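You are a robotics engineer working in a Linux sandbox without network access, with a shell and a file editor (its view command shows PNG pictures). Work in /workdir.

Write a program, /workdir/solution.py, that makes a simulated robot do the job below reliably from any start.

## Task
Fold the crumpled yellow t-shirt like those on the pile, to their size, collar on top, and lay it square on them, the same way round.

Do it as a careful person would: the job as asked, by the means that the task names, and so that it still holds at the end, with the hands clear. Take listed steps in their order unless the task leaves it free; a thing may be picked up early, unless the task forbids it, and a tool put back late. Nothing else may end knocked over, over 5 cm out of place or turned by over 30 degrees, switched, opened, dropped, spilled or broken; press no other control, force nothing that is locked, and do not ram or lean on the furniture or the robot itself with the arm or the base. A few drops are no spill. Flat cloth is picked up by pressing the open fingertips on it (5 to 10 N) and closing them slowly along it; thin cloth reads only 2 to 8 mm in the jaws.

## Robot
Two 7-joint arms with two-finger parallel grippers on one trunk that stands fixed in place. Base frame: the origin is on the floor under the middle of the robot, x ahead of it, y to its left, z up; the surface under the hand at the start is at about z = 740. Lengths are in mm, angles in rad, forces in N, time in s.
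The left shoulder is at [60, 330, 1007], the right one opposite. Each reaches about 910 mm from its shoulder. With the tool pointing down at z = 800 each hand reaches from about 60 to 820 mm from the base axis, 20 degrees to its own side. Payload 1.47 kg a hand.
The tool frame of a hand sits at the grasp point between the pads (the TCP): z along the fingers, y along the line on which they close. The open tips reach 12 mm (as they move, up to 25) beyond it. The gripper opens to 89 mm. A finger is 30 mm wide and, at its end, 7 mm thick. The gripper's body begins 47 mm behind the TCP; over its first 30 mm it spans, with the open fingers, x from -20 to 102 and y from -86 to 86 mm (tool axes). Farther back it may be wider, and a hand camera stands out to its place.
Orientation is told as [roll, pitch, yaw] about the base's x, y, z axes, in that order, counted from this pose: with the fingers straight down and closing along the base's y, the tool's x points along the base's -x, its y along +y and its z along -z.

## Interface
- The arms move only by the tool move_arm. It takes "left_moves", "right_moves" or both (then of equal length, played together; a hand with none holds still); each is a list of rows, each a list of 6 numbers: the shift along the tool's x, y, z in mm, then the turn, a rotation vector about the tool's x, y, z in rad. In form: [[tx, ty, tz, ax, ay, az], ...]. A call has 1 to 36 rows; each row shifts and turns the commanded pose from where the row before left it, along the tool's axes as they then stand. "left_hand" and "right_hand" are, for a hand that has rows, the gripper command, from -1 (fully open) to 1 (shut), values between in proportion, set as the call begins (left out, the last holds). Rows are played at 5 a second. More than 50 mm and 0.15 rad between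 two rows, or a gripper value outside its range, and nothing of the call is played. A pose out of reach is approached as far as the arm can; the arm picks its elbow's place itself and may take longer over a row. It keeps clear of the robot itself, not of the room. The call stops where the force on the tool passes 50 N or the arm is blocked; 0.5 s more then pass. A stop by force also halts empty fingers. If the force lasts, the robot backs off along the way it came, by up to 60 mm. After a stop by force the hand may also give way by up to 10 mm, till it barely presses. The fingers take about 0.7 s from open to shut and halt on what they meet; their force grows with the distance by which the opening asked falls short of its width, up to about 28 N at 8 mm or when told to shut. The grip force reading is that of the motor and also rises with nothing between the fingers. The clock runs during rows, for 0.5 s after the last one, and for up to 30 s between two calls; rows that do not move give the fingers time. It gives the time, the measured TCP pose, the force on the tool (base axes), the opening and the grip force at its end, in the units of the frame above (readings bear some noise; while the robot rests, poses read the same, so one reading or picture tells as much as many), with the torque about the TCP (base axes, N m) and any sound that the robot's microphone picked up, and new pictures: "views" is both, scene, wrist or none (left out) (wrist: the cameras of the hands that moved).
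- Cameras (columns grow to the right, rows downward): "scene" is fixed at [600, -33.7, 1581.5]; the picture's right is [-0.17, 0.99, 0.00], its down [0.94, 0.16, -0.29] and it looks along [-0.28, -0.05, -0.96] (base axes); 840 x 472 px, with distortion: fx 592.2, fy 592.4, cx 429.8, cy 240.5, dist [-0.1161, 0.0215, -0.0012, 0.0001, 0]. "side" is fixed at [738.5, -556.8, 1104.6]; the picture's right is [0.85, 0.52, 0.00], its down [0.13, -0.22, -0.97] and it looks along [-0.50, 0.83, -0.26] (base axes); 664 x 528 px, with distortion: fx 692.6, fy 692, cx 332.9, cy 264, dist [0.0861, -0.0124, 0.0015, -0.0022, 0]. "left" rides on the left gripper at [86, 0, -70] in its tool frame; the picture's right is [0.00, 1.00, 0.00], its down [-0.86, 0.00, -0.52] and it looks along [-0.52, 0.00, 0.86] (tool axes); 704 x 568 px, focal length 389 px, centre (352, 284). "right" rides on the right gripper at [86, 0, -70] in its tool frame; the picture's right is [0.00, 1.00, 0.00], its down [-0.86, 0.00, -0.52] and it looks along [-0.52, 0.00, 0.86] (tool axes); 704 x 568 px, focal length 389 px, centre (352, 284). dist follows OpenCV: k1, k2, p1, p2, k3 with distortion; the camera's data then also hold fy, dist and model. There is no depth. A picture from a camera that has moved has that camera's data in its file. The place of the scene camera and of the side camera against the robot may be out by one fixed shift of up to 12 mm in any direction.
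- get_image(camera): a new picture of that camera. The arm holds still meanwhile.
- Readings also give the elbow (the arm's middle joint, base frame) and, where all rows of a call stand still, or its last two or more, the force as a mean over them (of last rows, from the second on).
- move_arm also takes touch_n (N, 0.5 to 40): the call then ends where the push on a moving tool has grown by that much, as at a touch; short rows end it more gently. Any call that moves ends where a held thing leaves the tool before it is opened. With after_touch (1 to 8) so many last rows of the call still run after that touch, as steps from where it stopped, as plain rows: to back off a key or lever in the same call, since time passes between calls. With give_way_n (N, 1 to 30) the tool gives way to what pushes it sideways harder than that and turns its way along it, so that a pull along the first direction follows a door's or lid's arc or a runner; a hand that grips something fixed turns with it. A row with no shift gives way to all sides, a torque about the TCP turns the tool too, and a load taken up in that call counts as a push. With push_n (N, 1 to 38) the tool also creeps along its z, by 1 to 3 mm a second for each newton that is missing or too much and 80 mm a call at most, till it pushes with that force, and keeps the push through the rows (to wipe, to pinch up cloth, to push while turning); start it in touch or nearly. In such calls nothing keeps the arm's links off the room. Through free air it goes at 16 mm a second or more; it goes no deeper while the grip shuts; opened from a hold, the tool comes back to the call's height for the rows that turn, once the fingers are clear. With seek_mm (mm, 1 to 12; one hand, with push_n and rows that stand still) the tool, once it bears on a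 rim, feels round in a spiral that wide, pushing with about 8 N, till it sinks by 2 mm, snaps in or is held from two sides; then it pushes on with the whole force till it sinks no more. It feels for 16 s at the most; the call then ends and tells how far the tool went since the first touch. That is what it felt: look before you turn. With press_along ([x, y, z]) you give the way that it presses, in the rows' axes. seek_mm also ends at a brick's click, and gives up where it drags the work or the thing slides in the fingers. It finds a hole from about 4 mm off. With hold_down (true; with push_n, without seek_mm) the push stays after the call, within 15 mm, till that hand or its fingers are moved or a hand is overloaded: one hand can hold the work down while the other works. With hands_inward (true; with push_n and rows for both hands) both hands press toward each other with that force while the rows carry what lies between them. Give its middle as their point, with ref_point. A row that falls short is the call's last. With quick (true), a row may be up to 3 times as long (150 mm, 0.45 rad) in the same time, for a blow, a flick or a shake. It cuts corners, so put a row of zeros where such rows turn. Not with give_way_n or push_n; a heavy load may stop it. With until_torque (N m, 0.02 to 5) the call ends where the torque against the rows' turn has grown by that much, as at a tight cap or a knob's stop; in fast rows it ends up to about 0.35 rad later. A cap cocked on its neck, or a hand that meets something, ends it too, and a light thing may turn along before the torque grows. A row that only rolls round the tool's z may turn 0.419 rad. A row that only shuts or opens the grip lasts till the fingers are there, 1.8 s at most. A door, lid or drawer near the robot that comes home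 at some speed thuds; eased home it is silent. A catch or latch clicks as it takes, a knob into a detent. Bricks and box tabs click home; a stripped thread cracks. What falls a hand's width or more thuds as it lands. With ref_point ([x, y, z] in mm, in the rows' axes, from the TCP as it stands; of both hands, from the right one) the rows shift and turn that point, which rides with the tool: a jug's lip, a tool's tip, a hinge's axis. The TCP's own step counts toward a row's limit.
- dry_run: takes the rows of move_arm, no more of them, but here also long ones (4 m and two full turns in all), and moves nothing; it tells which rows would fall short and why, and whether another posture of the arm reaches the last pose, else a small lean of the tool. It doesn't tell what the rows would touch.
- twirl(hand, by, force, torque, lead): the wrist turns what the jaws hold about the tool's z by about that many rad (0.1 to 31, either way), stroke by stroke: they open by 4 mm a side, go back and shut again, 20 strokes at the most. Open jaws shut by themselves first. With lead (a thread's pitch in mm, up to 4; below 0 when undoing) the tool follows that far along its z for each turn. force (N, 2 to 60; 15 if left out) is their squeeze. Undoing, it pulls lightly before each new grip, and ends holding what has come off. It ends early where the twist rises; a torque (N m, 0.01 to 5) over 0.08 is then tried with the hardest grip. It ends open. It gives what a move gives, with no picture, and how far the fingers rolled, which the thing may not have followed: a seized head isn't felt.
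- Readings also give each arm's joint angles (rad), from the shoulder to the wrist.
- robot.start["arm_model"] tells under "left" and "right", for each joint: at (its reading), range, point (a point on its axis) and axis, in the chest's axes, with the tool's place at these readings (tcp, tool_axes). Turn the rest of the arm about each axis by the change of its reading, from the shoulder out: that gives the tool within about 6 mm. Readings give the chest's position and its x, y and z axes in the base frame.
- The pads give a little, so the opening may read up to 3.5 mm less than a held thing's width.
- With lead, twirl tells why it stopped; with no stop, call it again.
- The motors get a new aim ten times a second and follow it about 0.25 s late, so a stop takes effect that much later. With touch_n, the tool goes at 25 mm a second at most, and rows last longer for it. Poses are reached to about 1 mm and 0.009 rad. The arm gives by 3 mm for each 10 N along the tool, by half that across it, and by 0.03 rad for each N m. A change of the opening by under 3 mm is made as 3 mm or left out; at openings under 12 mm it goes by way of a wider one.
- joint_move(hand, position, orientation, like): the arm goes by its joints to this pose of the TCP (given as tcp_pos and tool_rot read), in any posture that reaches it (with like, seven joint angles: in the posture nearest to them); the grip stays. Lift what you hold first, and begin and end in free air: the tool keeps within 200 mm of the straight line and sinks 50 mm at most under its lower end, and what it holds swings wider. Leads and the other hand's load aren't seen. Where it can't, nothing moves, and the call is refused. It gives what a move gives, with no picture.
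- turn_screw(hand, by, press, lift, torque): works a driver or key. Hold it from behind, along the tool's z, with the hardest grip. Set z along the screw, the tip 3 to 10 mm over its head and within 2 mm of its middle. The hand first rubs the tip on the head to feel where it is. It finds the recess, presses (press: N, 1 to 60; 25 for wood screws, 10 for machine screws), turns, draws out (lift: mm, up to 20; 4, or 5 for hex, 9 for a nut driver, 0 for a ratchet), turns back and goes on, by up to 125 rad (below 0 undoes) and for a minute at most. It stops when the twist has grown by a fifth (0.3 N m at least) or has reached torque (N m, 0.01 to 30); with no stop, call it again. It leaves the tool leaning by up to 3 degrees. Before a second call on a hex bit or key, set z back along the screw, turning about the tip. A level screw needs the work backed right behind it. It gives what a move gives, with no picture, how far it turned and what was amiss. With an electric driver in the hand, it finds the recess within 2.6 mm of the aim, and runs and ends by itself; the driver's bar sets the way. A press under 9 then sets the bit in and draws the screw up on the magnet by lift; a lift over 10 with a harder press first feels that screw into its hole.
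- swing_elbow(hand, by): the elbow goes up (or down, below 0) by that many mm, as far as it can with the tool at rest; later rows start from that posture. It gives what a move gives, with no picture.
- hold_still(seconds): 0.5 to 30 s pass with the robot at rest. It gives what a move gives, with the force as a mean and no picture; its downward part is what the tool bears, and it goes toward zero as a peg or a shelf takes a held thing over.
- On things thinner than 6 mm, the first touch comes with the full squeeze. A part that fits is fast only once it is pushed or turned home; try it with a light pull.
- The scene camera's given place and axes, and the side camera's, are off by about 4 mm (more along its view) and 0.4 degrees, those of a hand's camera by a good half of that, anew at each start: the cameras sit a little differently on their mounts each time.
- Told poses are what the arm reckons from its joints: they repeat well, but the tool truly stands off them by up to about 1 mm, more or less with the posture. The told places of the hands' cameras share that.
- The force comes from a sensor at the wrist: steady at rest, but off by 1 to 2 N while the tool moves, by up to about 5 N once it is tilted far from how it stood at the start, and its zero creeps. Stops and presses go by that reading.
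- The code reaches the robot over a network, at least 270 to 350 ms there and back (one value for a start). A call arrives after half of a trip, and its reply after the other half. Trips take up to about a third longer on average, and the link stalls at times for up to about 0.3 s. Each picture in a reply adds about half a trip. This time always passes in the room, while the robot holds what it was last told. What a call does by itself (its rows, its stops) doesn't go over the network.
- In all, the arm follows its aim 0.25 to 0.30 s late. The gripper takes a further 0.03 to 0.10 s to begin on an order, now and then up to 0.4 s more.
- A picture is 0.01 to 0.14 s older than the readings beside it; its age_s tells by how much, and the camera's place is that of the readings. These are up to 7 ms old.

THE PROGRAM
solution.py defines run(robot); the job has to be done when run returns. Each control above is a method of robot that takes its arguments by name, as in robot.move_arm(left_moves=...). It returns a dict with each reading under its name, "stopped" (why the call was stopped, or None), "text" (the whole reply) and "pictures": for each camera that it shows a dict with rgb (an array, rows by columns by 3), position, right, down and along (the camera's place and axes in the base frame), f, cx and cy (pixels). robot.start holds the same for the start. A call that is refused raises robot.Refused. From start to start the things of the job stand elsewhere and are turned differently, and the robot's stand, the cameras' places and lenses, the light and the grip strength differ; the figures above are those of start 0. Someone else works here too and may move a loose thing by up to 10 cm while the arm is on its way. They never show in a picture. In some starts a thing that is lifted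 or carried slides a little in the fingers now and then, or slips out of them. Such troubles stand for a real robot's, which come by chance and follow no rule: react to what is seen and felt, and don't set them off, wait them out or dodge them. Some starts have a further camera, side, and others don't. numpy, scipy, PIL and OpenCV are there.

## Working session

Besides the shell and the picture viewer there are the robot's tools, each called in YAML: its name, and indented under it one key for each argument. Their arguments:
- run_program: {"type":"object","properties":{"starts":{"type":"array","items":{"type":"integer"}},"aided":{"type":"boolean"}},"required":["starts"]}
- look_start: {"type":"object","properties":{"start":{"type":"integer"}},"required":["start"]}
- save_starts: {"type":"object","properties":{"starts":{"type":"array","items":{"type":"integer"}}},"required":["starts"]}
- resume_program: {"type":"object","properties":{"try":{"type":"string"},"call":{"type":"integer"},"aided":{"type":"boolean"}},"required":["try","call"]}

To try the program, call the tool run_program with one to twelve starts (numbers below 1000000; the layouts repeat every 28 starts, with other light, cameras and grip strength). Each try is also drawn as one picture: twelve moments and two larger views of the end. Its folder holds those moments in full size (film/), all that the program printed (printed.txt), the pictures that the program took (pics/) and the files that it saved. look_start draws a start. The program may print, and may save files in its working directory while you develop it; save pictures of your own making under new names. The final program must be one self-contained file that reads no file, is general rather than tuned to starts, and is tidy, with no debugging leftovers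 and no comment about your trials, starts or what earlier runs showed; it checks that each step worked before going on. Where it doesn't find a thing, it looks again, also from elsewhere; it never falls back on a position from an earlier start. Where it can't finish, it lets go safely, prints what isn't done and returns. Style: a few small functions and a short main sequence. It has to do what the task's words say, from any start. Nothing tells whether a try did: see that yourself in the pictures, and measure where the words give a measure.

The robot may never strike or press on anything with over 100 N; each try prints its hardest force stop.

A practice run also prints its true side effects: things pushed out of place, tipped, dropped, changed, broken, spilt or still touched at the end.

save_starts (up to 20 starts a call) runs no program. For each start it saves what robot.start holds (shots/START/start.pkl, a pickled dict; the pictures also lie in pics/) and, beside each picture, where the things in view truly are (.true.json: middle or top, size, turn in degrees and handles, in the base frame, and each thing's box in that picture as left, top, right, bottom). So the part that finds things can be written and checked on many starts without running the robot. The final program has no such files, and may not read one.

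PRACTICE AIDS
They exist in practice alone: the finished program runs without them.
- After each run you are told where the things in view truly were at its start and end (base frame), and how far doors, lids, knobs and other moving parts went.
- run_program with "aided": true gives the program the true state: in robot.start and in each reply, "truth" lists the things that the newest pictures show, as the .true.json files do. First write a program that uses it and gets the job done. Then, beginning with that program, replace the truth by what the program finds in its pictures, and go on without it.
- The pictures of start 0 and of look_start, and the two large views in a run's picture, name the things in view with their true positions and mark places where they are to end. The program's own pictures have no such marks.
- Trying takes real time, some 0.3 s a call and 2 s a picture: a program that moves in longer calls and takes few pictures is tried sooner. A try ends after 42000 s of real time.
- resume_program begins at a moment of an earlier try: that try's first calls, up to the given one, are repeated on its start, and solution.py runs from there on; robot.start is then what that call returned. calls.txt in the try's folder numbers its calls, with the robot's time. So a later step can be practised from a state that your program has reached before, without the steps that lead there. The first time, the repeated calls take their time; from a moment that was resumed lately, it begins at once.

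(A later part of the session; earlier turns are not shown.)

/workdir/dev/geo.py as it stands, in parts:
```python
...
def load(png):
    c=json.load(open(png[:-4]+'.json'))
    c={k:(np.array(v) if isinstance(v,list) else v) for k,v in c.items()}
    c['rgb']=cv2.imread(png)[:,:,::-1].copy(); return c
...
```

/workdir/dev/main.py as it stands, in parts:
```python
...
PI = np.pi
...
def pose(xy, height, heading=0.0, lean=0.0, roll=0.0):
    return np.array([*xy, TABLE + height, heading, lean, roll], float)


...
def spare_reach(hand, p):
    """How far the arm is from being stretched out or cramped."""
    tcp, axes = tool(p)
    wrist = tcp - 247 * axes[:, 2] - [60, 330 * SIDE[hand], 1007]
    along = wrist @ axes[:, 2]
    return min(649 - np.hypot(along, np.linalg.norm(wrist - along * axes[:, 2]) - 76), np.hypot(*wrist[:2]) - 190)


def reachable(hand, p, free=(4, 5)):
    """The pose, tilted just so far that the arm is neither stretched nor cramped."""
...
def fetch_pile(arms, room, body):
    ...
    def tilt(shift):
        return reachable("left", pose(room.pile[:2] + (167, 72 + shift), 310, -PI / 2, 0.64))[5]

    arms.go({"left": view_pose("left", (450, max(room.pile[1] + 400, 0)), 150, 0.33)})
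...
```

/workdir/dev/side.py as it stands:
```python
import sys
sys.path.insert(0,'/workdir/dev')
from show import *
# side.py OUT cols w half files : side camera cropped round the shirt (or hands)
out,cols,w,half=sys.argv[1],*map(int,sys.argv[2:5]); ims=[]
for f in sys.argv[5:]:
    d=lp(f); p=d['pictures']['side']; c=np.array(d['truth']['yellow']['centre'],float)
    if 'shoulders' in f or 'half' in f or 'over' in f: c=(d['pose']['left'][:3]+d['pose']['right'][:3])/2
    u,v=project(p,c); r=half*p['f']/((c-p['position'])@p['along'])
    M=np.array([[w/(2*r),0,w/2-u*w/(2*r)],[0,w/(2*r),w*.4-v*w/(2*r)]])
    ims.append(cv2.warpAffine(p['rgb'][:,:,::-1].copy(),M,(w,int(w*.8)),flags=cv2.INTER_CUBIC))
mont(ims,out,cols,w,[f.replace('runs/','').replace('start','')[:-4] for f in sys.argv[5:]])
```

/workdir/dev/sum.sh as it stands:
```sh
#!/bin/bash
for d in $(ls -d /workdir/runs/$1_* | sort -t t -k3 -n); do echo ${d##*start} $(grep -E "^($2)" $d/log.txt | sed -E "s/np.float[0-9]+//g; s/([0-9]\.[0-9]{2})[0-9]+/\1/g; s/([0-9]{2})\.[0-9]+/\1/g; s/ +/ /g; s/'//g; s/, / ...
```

```bash
cd /workdir; cat > /tmp/t.py <<'E'
import re,numpy as np
src=open('/workdir/dev/main.py').read()
src='\n'.join(l for l in src.split('\n') if not l.endswith('#DEV'))
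exec(src)
PILES={0:(491,-438),1:(491,-338),2:(541,-338),3:(491,-538),4:(541,-488),7:(441,-88),9:(441,-488),10:(491,-638),12:(441,-338),13:(591,-438),14:(491,-238),16:(541,-388),17:(441,-388),20:(491,-488),21:(441,-188),22:(441,-288),23:(591,-538),27:(641,-288)}
for k,p in sorted(PILES.items(),key=lambda a:(a[1][1],a[1][0])):
    out=[]
    for shift in range(0,400,50):
        q=reachable("left", pose(np.array(p) + (167, 72 + shift), 310, -PI / 2, 0.64))
        out.append(f"{q[4]:.2f}/{q[5]:.2f}/{spare_reach('left',q):4.0f}")
    print(k,p,*out,sep='  ')
E
python3 /tmp/t.py; grep -hE '^pile' runs/033_start4*/log.txt | head -40
```

```text
10  (491, -638)  1.23/0.72/-154  1.16/0.88/-109  1.11/0.95/ -68  1.06/1.02/ -28  1.03/1.04/  10  1.10/0.73/  32  0.97/0.37/  32  0.84/0.23/  32
3  (491, -538)  1.11/0.95/ -68  1.06/1.02/ -28  1.03/1.04/  10  1.10/0.73/  32  0.97/0.37/  32  0.84/0.23/  32  0.75/0.14/  32  0.69/0.06/  32
23  (591, -538)  1.01/1.05/-130  0.98/1.07/ -93  0.93/1.14/ -56  0.89/1.16/ -22  0.85/1.17/  11  0.90/0.97/  32  0.92/0.67/  32  0.87/0.50/  32
9  (441, -488)  1.13/0.94/   1  1.17/0.72/  32  0.97/0.30/  32  0.82/0.17/  32  0.72/0.08/  32  0.64/0.00/  32  0.64/0.00/  55  0.64/0.00/  74
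20  (491, -488)  1.06/1.02/ -28  1.03/1.04/  10  1.10/0.73/  32  0.97/0.37/  32  0.84/0.23/  32  0.75/0.14/  32  0.69/0.06/  32  0.64/0.00/  32
4  (541, -488)  1.02/1.05/ -60  0.97/1.12/ -22  0.93/1.14/  14  1.01/0.82/  32  0.96/0.50/  32  0.87/0.34/  32  0.80/0.24/  32  0.74/0.17/  32
0  (491, -438)  1.03/1.04/  10  1.10/0.73/  32  0.97/0.37/  32  0.84/0.23/  32  0.75/0.14/  32  0.69/0.06/  32  0.64/0.00/  32  0.64/0.00/  46
13  (591, -438)  0.93/1.14/ -56  0.89/1.16/ -22  0.85/1.17/  11  0.90/0.97/  32  0.92/0.67/  32  0.87/0.50/  32  0.82/0.40/  32  0.78/0.33/  32
17  (441, -388)  0.97/0.30/  32  0.82/0.17/  32  0.72/0.08/  32  0.64/0.00/  32  0.64/0.00/  55  0.64/0.00/  74  0.64/0.00/  90  0.64/0.00/ 102
16  (541, -388)  0.93/1.14/  14  1.01/0.82/  32  0.96/0.50/  32  0.87/0.34/  32  0.80/0.24/  32  0.74/0.17/  32  0.70/0.12/  32  0.68/0.08/  32
12  (441, -338)  0.82/0.17/  32  0.72/0.08/  32  0.64/0.00/  32  0.64/0.00/  55  0.64/0.00/  74  0.64/0.00/  90  0.64/0.00/ 102  0.64/0.00/ 109
1  (491, -338)  0.97/0.37/  32  0.84/0.23/  32  0.75/0.14/  32  0.69/0.06/  32  0.64/0.00/  32  0.64/0.00/  46  0.64/0.00/  57  0.64/0.00/  65
2  (541, -338)  1.01/0.82/  32  0.96/0.50/  32  0.87/0.34/  32  0.80/0.24/  32  0.74/0.17/  32  0.70/0.12/  32  0.68/0.08/  32  0.66/0.05/  32
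22  (441, -288)  0.72/0.08/  32  0.64/0.00/  32  0.64/0.00/  55  0.64/0.00/  74  0.64/0.00/  90  0.64/0.00/ 102  0.64/0.00/ 109  0.64/0.00/ 113
27  (641, -288)  0.78/1.20/   3  0.72/1.24/  32  0.82/0.87/  32  0.82/0.71/  32  0.79/0.60/  32  0.76/0.54/  32  0.73/0.49/  32  0.70/0.47/  32
14  (491, -238)  0.75/0.14/  32  0.69/0.06/  32  0.64/0.00/  32  0.64/0.00/  46  0.64/0.00/  57  0.64/0.00/  65  0.64/0.00/  68  0.64/0.00/  67
21  (441, -188)  0.64/0.00/  55  0.64/0.00/  74  0.64/0.00/  90  0.64/0.00/ 102  0.64/0.00/ 109  0.64/0.00/ 113  0.64/0.00/ 112  0.64/0.00/ 107
7  (441, -88)  0.64/0.00/  90  0.64/0.00/ 102  0.64/0.00/ 109  0.64/0.00/ 113  0.64/0.00/ 112  0.64/0.00/ 107  0.64/0.00/  98  0.64/0.00/  85
pile [490.0, -433.0] [210.0, 232.0] 90.0
pile [491.29, -434.98] [231.89, 207.64] 1.04
pile [494.0, -348.0] [208.0, 232.0] 90.0
pile [489.47, -533.39] [231.39, 208.32] 1.15
pile [489.19, -534.8] [231.48, 206.49] 1.43
pile [491.0, -357.0] [206.0, 230.0] 90.0
pile [543.0, -487.0] [210.0, 230.0] 90.0
pile [541.12, -489.42] [231.55, 207.45] 1.51
pile [546.72, -280.57] [232.6, 207.37] 4.29
pile [538.0, -339.0] [210.0, 232.0] 90.0
pile [538.03, -339.23] [233.77, 207.32] 1.47
pile [445.0, -83.0] [206.0, 230.0] 90.0
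pile [444.03, -88.14] [229.99, 205.4] 1.3
pile [492.25, -637.85] [230.11, 209.4] 1.02
pile [492.0, -637.0] [206.0, 232.0] 90.0
pile [490.0, -439.0] [210.0, 232.0] 90.0
pile [491.01, -441.32] [231.93, 207.3] 1.4
pile [492.0, -359.0] [206.0, 232.0] 90.0
pile [588.0, -435.0] [206.0, 232.0] 90.0
pile [588.0, -437.0] [206.0, 228.0] 90.0
pile [589.22, -272.26] [231.6, 205.56] 1.36
pile [493.0, -634.0] [208.0, 230.0] 90.0
pile [492.24, -637.11] [229.96, 207.45] 1.12
pile [590.98, -535.38] [231.93, 207.74] 1.43
pile [590.91, -535.42] [231.97, 207.56] 1.51
pile [594.2, -269.26] [233.6, 207.51] 1.36
pile [636.18, -284.3] [229.86, 209.43] 1.25
pile [636.23, -286.86] [230.07, 207.46] 1.1
pile [636.23, -230.04] [231.67, 206.79] 2.6
```

```bash
cd /workdir; python3 - <<'E'
s=open('dev/main.py').read()
s=s.replace('''        return reachable("left", pose(room.pile[:2] + (167, 72 + shift), 310, -PI / 2, 0.64))[5]
''','''        p = reachable("left", pose(room.pile[:2] + (167, 72 + shift), 310, -PI / 2, 0.64))
        return p[5] if spare_reach("left", p) > 0 else PI
''')
open('dev/main.py','w').write(s)
E
cat dev/crop.py; python3 dev/crop.py /tmp/f.png 4 380 170 centre $(for s in 384 448 451 452 454 455 459 461 471 475; do ls runs/033_start$s/v*_final.pkl; done)
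```

```text
import sys
sys.path.insert(0,'/workdir/dev')
from show import *
# crop.py OUT cols w half what(neck|centre|0..3) files : raw-ish ortho from the single best camera
out,cols,w,half,what=sys.argv[1],int(sys.argv[2]),int(sys.argv[3]),int(sys.argv[4]),sys.argv[5]; ims=[]
for f in sys.argv[6:]:
    d=lp(f); P=d['pictures']
    if 'side' in P or 'scene' in P: ims.append(list(P.values())[0]['rgb'][:,:,::-1].copy()); continue
    t=d['truth']['yellow']; c=np.array(t[what] if what in t else t['own_corners'][int(what)],float)
    z=t['centre'][2]+12
    p=min(P.values(),key=lambda p:abs(p['position'][1]-c[1])); s=2*half/w
    x=(c[0]-half,c[0]+half); y=(c[1]-half,c[1]+half)
    im=ortho(p,z,x,y,s); im=np.clip(im*(212/np.percentile(im[...,0],97)),0,255).astype(np.uint8)
    im=grid(im,x,y,s,50)
    cv2.putText(im,f"top {t['top_z']:.0f}",(5,im.shape[0]-6),0,0.5,(255,255,255),1)
    ims.append(im[:,:,::-1].copy())
mont(ims,out,cols,w,[f.replace('runs/','')[:-4] for f in sys.argv[6:]])
```

View /tmp/f.png

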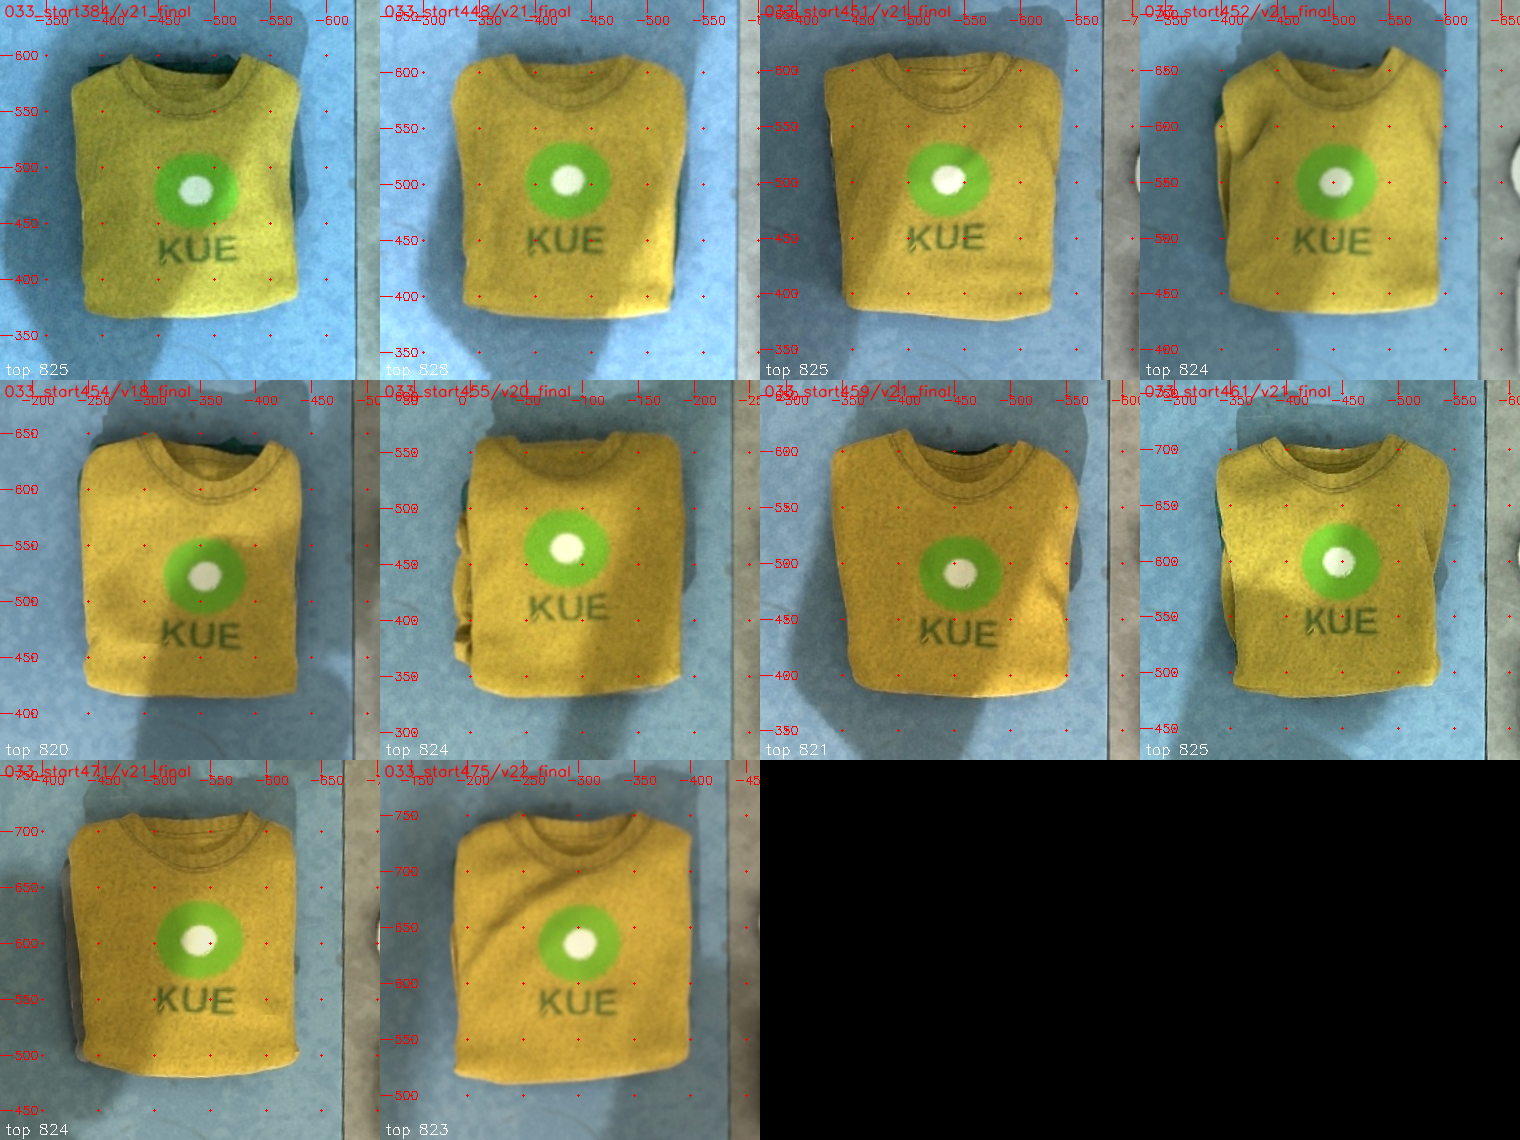

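```bash
cd /workdir; ls runs/033_start455 runs/033_start455/film; for s in 384 448 451 452 454 455 459 461 471 475; do python3 - $s <<'E'
import pickle,sys,glob,numpy as np
s=sys.argv[1]
d=pickle.load(open(glob.glob(f'/workdir/runs/033_start{s}/v*_final.pkl')[0],'rb'))
t=d['truth']; y=t['yellow']; k=[k for k in t if k!='yellow']
if s=='384': print(t)
p=[t[k] for k in t if 'pile' in t[k]['name'] or 'shirts' in t[k]['name']]
c=np.array([*p[0]['centre'][:2],781]) if p else np.array([0,0,781])
print(s,(np.array(y['own_corners'])-c).round().astype(int).tolist(),(np.array(y['neck'])-c).round(),y.get('size'),y['top_z'])
E
done
```

```text
runs/033_start455:
calls.txt
film
film.png
log.txt
pics
printed.txt
solution.py
v01_init.pkl
v02_take_ends.pkl
v03_take_ends.pkl
v04_survey.pkl
v05_top.pkl
v06_survey.pkl
v07_over.pkl
v08_shoulder_lag.pkl
v09_fold_sides.pkl
v10_over.pkl
v11_fold_sides.pkl
v12_fold_sides.pkl
v13_fold_sides.pkl
v14_half.pkl
v15_find_pile.pkl
v16_stack.pkl
v17_spine.pkl
v18_on.pkl
v19_inspect_pile.pkl
v20_final.pkl
v21_end.pkl

runs/033_start455/film:
00_0s.png
01_24s.png
02_43s.png
03_60s.png
04_86s.png
05_107s.png
06_132s.png
07_158s.png
08_193s.png
09_232s.png
10_282s.png
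11_324s.png
{'yellow': {'name': 'yellow t-shirt', 'centre': [480.0, -478.0, 800.0], 'corners': [[588.0, -582.0, 794.0], [583.0, -373.0, 783.0], [377.0, -390.0, 808.0], [388.0, -579.0, 808.0]], 'top_z': 825.0, 'own_corners': [[575.0, -457.0, 788.0], [574.0, -497.0, 794.0], [531.0, -484.0, 798.0], [527.0, -447.0, 797.0]], 'lies_open': 0.26, 'neck': [595.0, -485.0, 783.0]}, 'teal': {'name': 'folded teal t-shirt', 'centre': [498.0, -481.0, 771.0], 'size': [215.0, 244.0, 21.0], 'yaw': -87.0, 'tilt': 0, 'foot_top_z': [761.0, 781.0]}, 'grey': {'name': 'folded grey t-shirt', 'centre': [499.0, -479.0, 750.0], 'size': [215.0, 244.0, 21.0], 'yaw': -88.0, 'tilt': 0, 'foot_top_z': [738.0, 762.0]}, 'dough': {'name': 'dough saucer', 'centre': [515.0, -730.0, 746.0], 'size': [90.0, 90.0, 13.0], 'yaw': -90.0, 'tilt': 0, 'foot_top_z': [740.0, 753.0]}, 'press': {'name': 'press barrel', 'centre': [450.0, -815.0, 778.0], 'size': [58.0, 58.0, 76.0], 'yaw': -90.0, 'tilt': 0, 'foot_top_z': [740.0, 816.0]}, 'catch': {'name': 'catch dish', 'centre': [365.0, -720.0, 748.0], 'size': [56.0, 115.0, 17.0], 'yaw': -90.0, 'tilt': 0, 'foot_top_z': [740.0, 757.0]}, 'noodle': {'name': 'noodle die', 'centre': [340.0, -815.0, 747.0], 'size': [49.0, 49.0, 14.0], 'yaw': -90.0, 'tilt': 0, 'foot_top_z': [740.0, 754.0]}}
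384 [[575, -457, 7], [574, -497, 13], [531, -484, 17], [527, -447, 16]] [ 595. -485.    2.] None 825.0
448 [[580, -416, 6], [582, -495, 6], [527, -421, 13], [548, -417, 37]] [ 613. -431.    1.] None 828.0
451 [[581, -511, 3], [567, -627, 14], [540, -542, 8], [554, -507, 17]] [ 623. -538.   -2.] None 825.0
452 [[637, -457, 17], [639, -536, 8], [600, -553, 24], [598, -492, 16]] [ 659. -506.    2.] None 824.0
454 [[636, -305, 11], [638, -357, 8], [574, -393, 25], [571, -318, 8]] [ 642. -361.    9.] None 820.0
455 [[505, -6, 13], [515, -163, 4], [506, -75, 22], [504, -101, 18]] [570. -80. -17.] None 824.0
459 [[609, -385, 9], [590, -482, 7], [536, -435, 28], [554, -426, 7]] [ 601. -455.    2.] None 821.0
461 [[672, -404, 13], [690, -487, 10], [656, -425, 17], [637, -405, 16]] [ 712. -443.    2.] None 825.0
471 [[687, -504, 7], [691, -586, 2], [641, -559, 17], [643, -510, 16]] [ 720. -541.    1.] None 824.0
475 [[727, -229, 11], [734, -333, 13], [676, -317, 11], [675, -285, 9]] [ 756. -304.    2.] None 823.0
```

View /workdir/runs/033_start455/film.png

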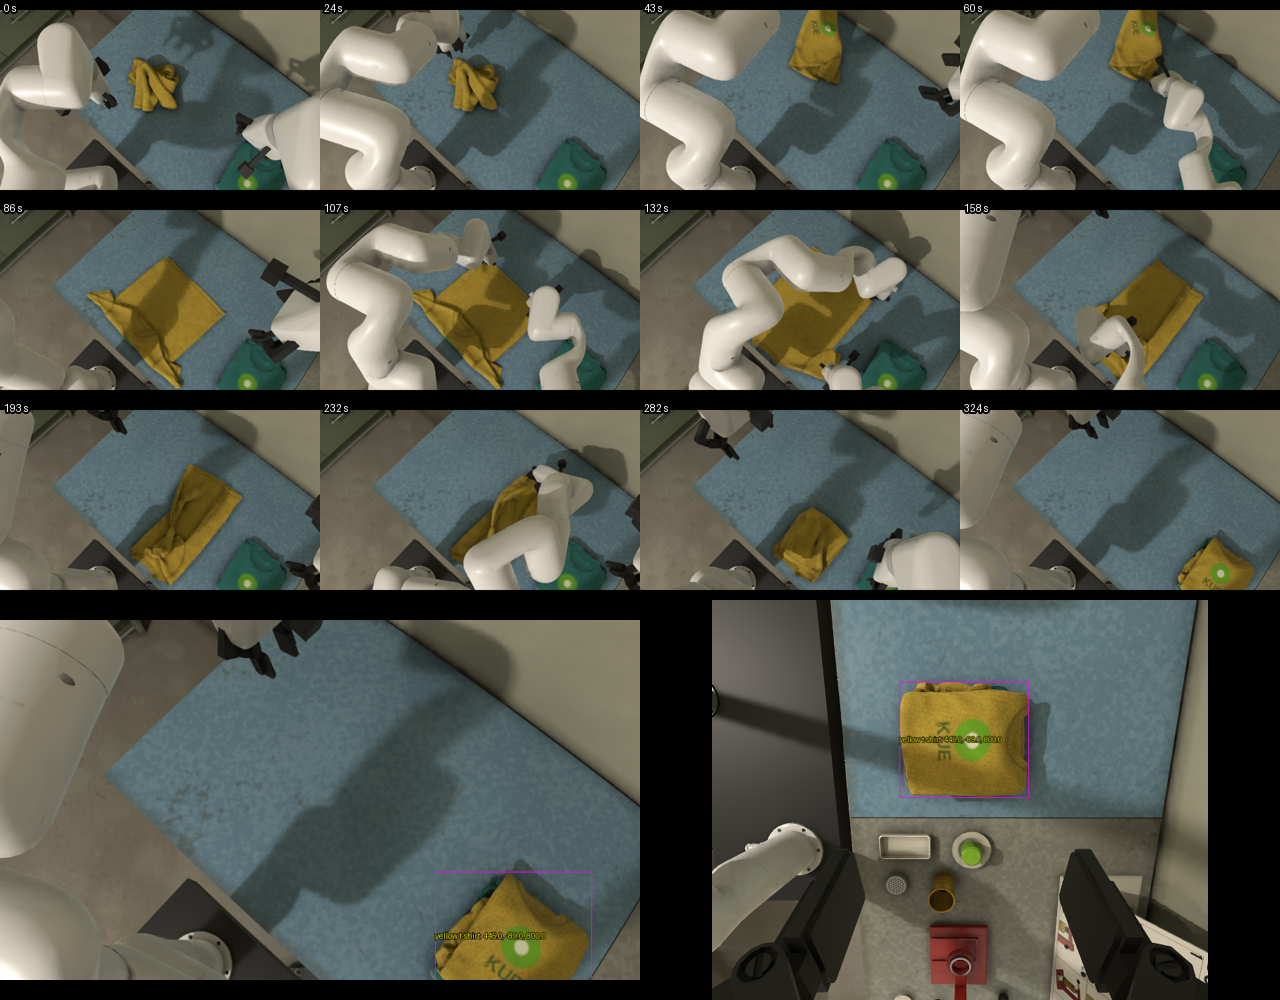

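```bash
cd /workdir; python3 dev/side.py /tmp/s.png 3 500 190 $(ls runs/033_start{384,448,451,452,455,459,461,471,475}/v*_end.pkl); dev/sum.sh 033 '^(lag|reach|edges|spine|fold)' 400
```

```text
384 fold 143 {left:((453),148),right:((433),-148)} lag 8.74 reach [109,108,105,102,97,92,88,81,72] reach [114,115,113,109,110,108,105,100,97] edges [[114,113,109,109,105,100,96],[-97,-93,-89,-86,-80,-75,-67]] edges [[106,105,104,103,102,99,100],[-105,-104,-103,-102,-101,-100,-99]] spine 241
448 fold 141 {left:((453),148),right:((439),-148)} lag 21 reach [113,114,110,107,103,100,97,89,82] reach [109,109,106,106,106,105,102,97,94] edges [[109,106,106,105,102,97,94],[-98,-96,-90,-88,-83,-77,-71]] edges [[108,109,106,103,103,100,98],[-99,-101,-100,-99,-99,-96,-95]] spine 247
451 fold 137 {left:((450),148),right:((435),-148)} lag 23 reach [112,111,107,105,101,97,92,88,76] reach [109,107,104,104,104,102,100,99,95] edges [[108,104,104,104,101,99,92],[-101,-97,-94,-89,-82,-79,-79]] edges [[112,110,107,104,102,101,100],[-98,-99,-97,-96,-96,-97,-95]] spine 246
452 fold 136 {left:((448),148),right:((445),-148)} lag 17 reach [112,111,108,107,106,103,100,93,86] reach [109,108,103,103,102,100,97,96,91] edges [[108,103,103,101,98,96,88],[-102,-98,-98,-96,-93,-83,-75]] edges [[108,105,104,102,99,98,97],[-101,-99,-98,-98,-98,-100,-100]] spine 241
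454 fold 129 {left:((452),148),right:((444),-148)} lag 0.07 reach [93,96,98,97,97,94,91,87,80] reach [114,114,112,109,108,106,101,95,90] edges [[114,112,109,106,103,95,88],[-86,-88,-87,-86,-84,-79,-70]] edges [[99,99,98,97,97,98,100],[-97,-99,-100,-100,-99,-98,-100]] spine 234
455 fold 112 {left:((451),148),right:((449),-148)} lag 18 reach [118,117,116,114,109,106,101,97,90] reach [95,96,96,93,112,135,154,172,173] reach [95,96,96,93,104,113,121,124,124] reach [95,96,96,93,104,115,120,121,118] edges [[95,96,92,104,115,121,115],[-107,-104,-103,-97,-90,-81,-69]] edges [[105,104,105,106,106,105,100],[-99,-98,-99,-98,-99,-102,-102]] spine 250
458 fold 129 {left:((452),148),right:((448),-148)} lag 19 reach [115,112,109,107,106,105,102,98,91] reach [109,108,107,108,109,108,105,101,95] edges [[102,99,96,96,93,87,80],[-109,-107,-106,-108,-106,-100,-93]] edges [[105,104,103,101,101,100,99],[-104,-105,-106,-103,-104,-103,-102]] spine 242
459 fold 160 {left:((455),148),right:((449),-148)} lag 42 reach [125,122,118,112,110,107,101,96,88] reach [99,100,101,100,102,103,102,97,92] edges [[99,99,100,102,102,96,91],[-113,-108,-103,-99,-94,-90,-80]] edges [[105,104,103,102,100,99,101],[-108,-108,-106,-104,-101,-101,-101]] spine 241
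461 fold 158 {left:((454),148),right:((450),-148)} lag 26 reach [119,117,113,109,107,104,102,97,90] reach [105,107,107,104,105,105,102,97,95] edges [[106,107,103,105,103,97,95],[-104,-99,-96,-93,-92,-89,-76]] edges [[108,108,107,104,101,99,99],[-101,-101,-100,-100,-98,-99,-97]] spine 241
466 fold 149 {left:((451),148),right:((447),-148)} lag 24 reach [113,114,110,108,106,105,103,99,93] reach [103,104,105,106,105,105,104,103,101] edges [[106,102,98,95,92,87,79],[-103,-103,-106,-105,-105,-103,-100]] edges [[105,104,102,101,100,100,99],[-102,-103,-102,-102,-101,-103,-102]] spine 244
471 fold 128 {left:((452),148),right:((448),-148)} lag 20 reach [109,104,101,98,97,94,89,85,74] reach [110,111,108,108,109,107,103,102,95] edges [[110,108,106,109,103,101,94],[-94,-90,-86,-84,-80,-75,-63]] edges [[101,100,101,99,97,95,94],[-103,-103,-101,-101,-101,-99,-100]] spine 246
475 fold 123 {left:((455),148),right:((446),-148)} lag 18 reach [119,119,118,114,111,107,101,95,87] reach [101,103,103,107,109,117,141,164,172] reach [101,105,106,109,109,109,106,102,94] edges [[101,106,107,109,107,102,92],[-112,-110,-106,-103,-98,-93,-86]] edges [[103,102,104,105,106,108,107],[-110,-109,-110,-108,-107,-105,-104]] spine 243
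```

View /tmp/s.png

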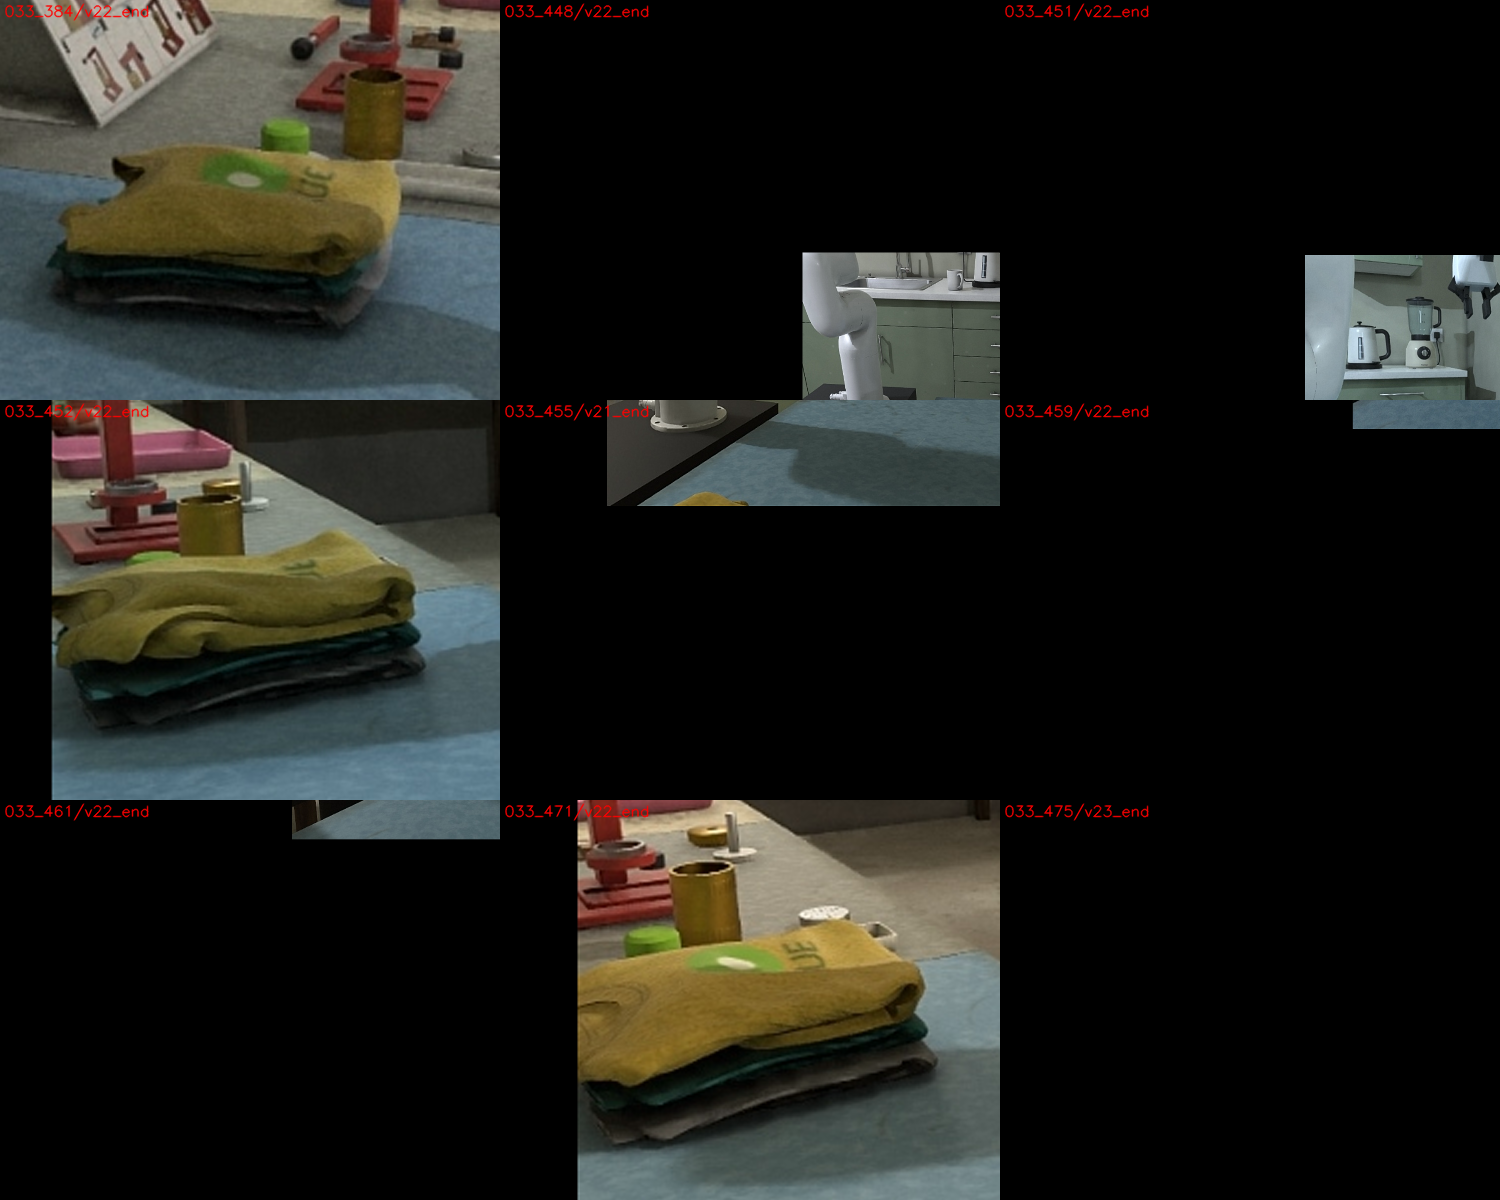

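```bash
cd /workdir; ls runs/033_start458 runs/033_start466 | grep pkl | tr '\n' ' '; cat dev/seq.py; python3 dev/seq.py /tmp/q.png 3 520 $(ls runs/033_start458/v*.pkl | grep -E 'take_ends|survey' | tail -6) $(ls runs/033_start466/v*.pkl | grep -E 'take_ends|survey' | tail -6)
```

```text
v01_init.pkl v02_take_ends.pkl v03_take_ends.pkl v04_survey.pkl v05_top.pkl v06_survey.pkl v07_over.pkl v08_shoulder_lag.pkl v09_fold_sides.pkl v10_over.pkl v11_fold_sides.pkl v12_half.pkl v13_find_pile.pkl v14_stack.pkl v15_spine.pkl v16_take_ends.pkl v17_take_ends.pkl v18_survey.pkl v19_take_ends.pkl v20_take_ends.pkl v21_survey.pkl v22_final.pkl v23_end.pkl v01_init.pkl v02_take_ends.pkl v03_take_ends.pkl v04_survey.pkl v05_top.pkl v06_survey.pkl v07_over.pkl v08_shoulder_lag.pkl v09_fold_sides.pkl v10_over.pkl v11_fold_sides.pkl v12_half.pkl v13_find_pile.pkl v14_stack.pkl v15_spine.pkl v16_take_ends.pkl v17_take_ends.pkl v18_survey.pkl v19_take_ends.pkl v20_take_ends.pkl v21_survey.pkl v22_final.pkl v23_end.pkl import sys
sys.path.insert(0,'/workdir/dev')
from show import *
# seq.py OUT cols w files: tight mosaics with truth marks and the next pinch points
out,cols,w=sys.argv[1],*map(int,sys.argv[2:4]); ims=[]; fs=sys.argv[4:]
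for f in fs:
    d=lp(f); t=d['truth']['yellow']; P=np.array(t['own_corners']+[t['neck']]); c=t['centre']
    s=640/w; x=(c[0]-280,c[0]+280); y=(c[1]-320,c[1]+320)
    im=mosaic(d,x,y,s); im=np.clip(im*(212/np.percentile(im[...,0],97)),0,255).astype(np.uint8); im=grid(im,x,y,s)
    Q=lambda p:(int((y[1]-p[1])/s),int((x[1]-p[0])/s))
    for i,p in enumerate(P): cv2.circle(im,Q(p),3,(255,0,255),-1); cv2.putText(im,'AB12N'[i],Q(p),0,0.55,(255,0,255),2)
    last=None; pts=[]
    for l in open(os.path.dirname(f)+'/log.txt'):
        m=re.match(r'\[(\d+)\] (\S+)',l)
        if not m or int(m.group(1))<=d['call']: continue
        if 'look' in m.group(2): break
        if m.group(2).endswith('pinch'): pts=[eval(q) for q in re.findall(r'\| [lr] (\[[^]]*\])',l)]
    for p in pts: cv2.circle(im,Q(p),7,(0,0,255),2)
    ims.append(im[:,:,::-1].copy())
mont(ims,out,cols,w,[f.split('start')[1][:-4] for f in fs])
```

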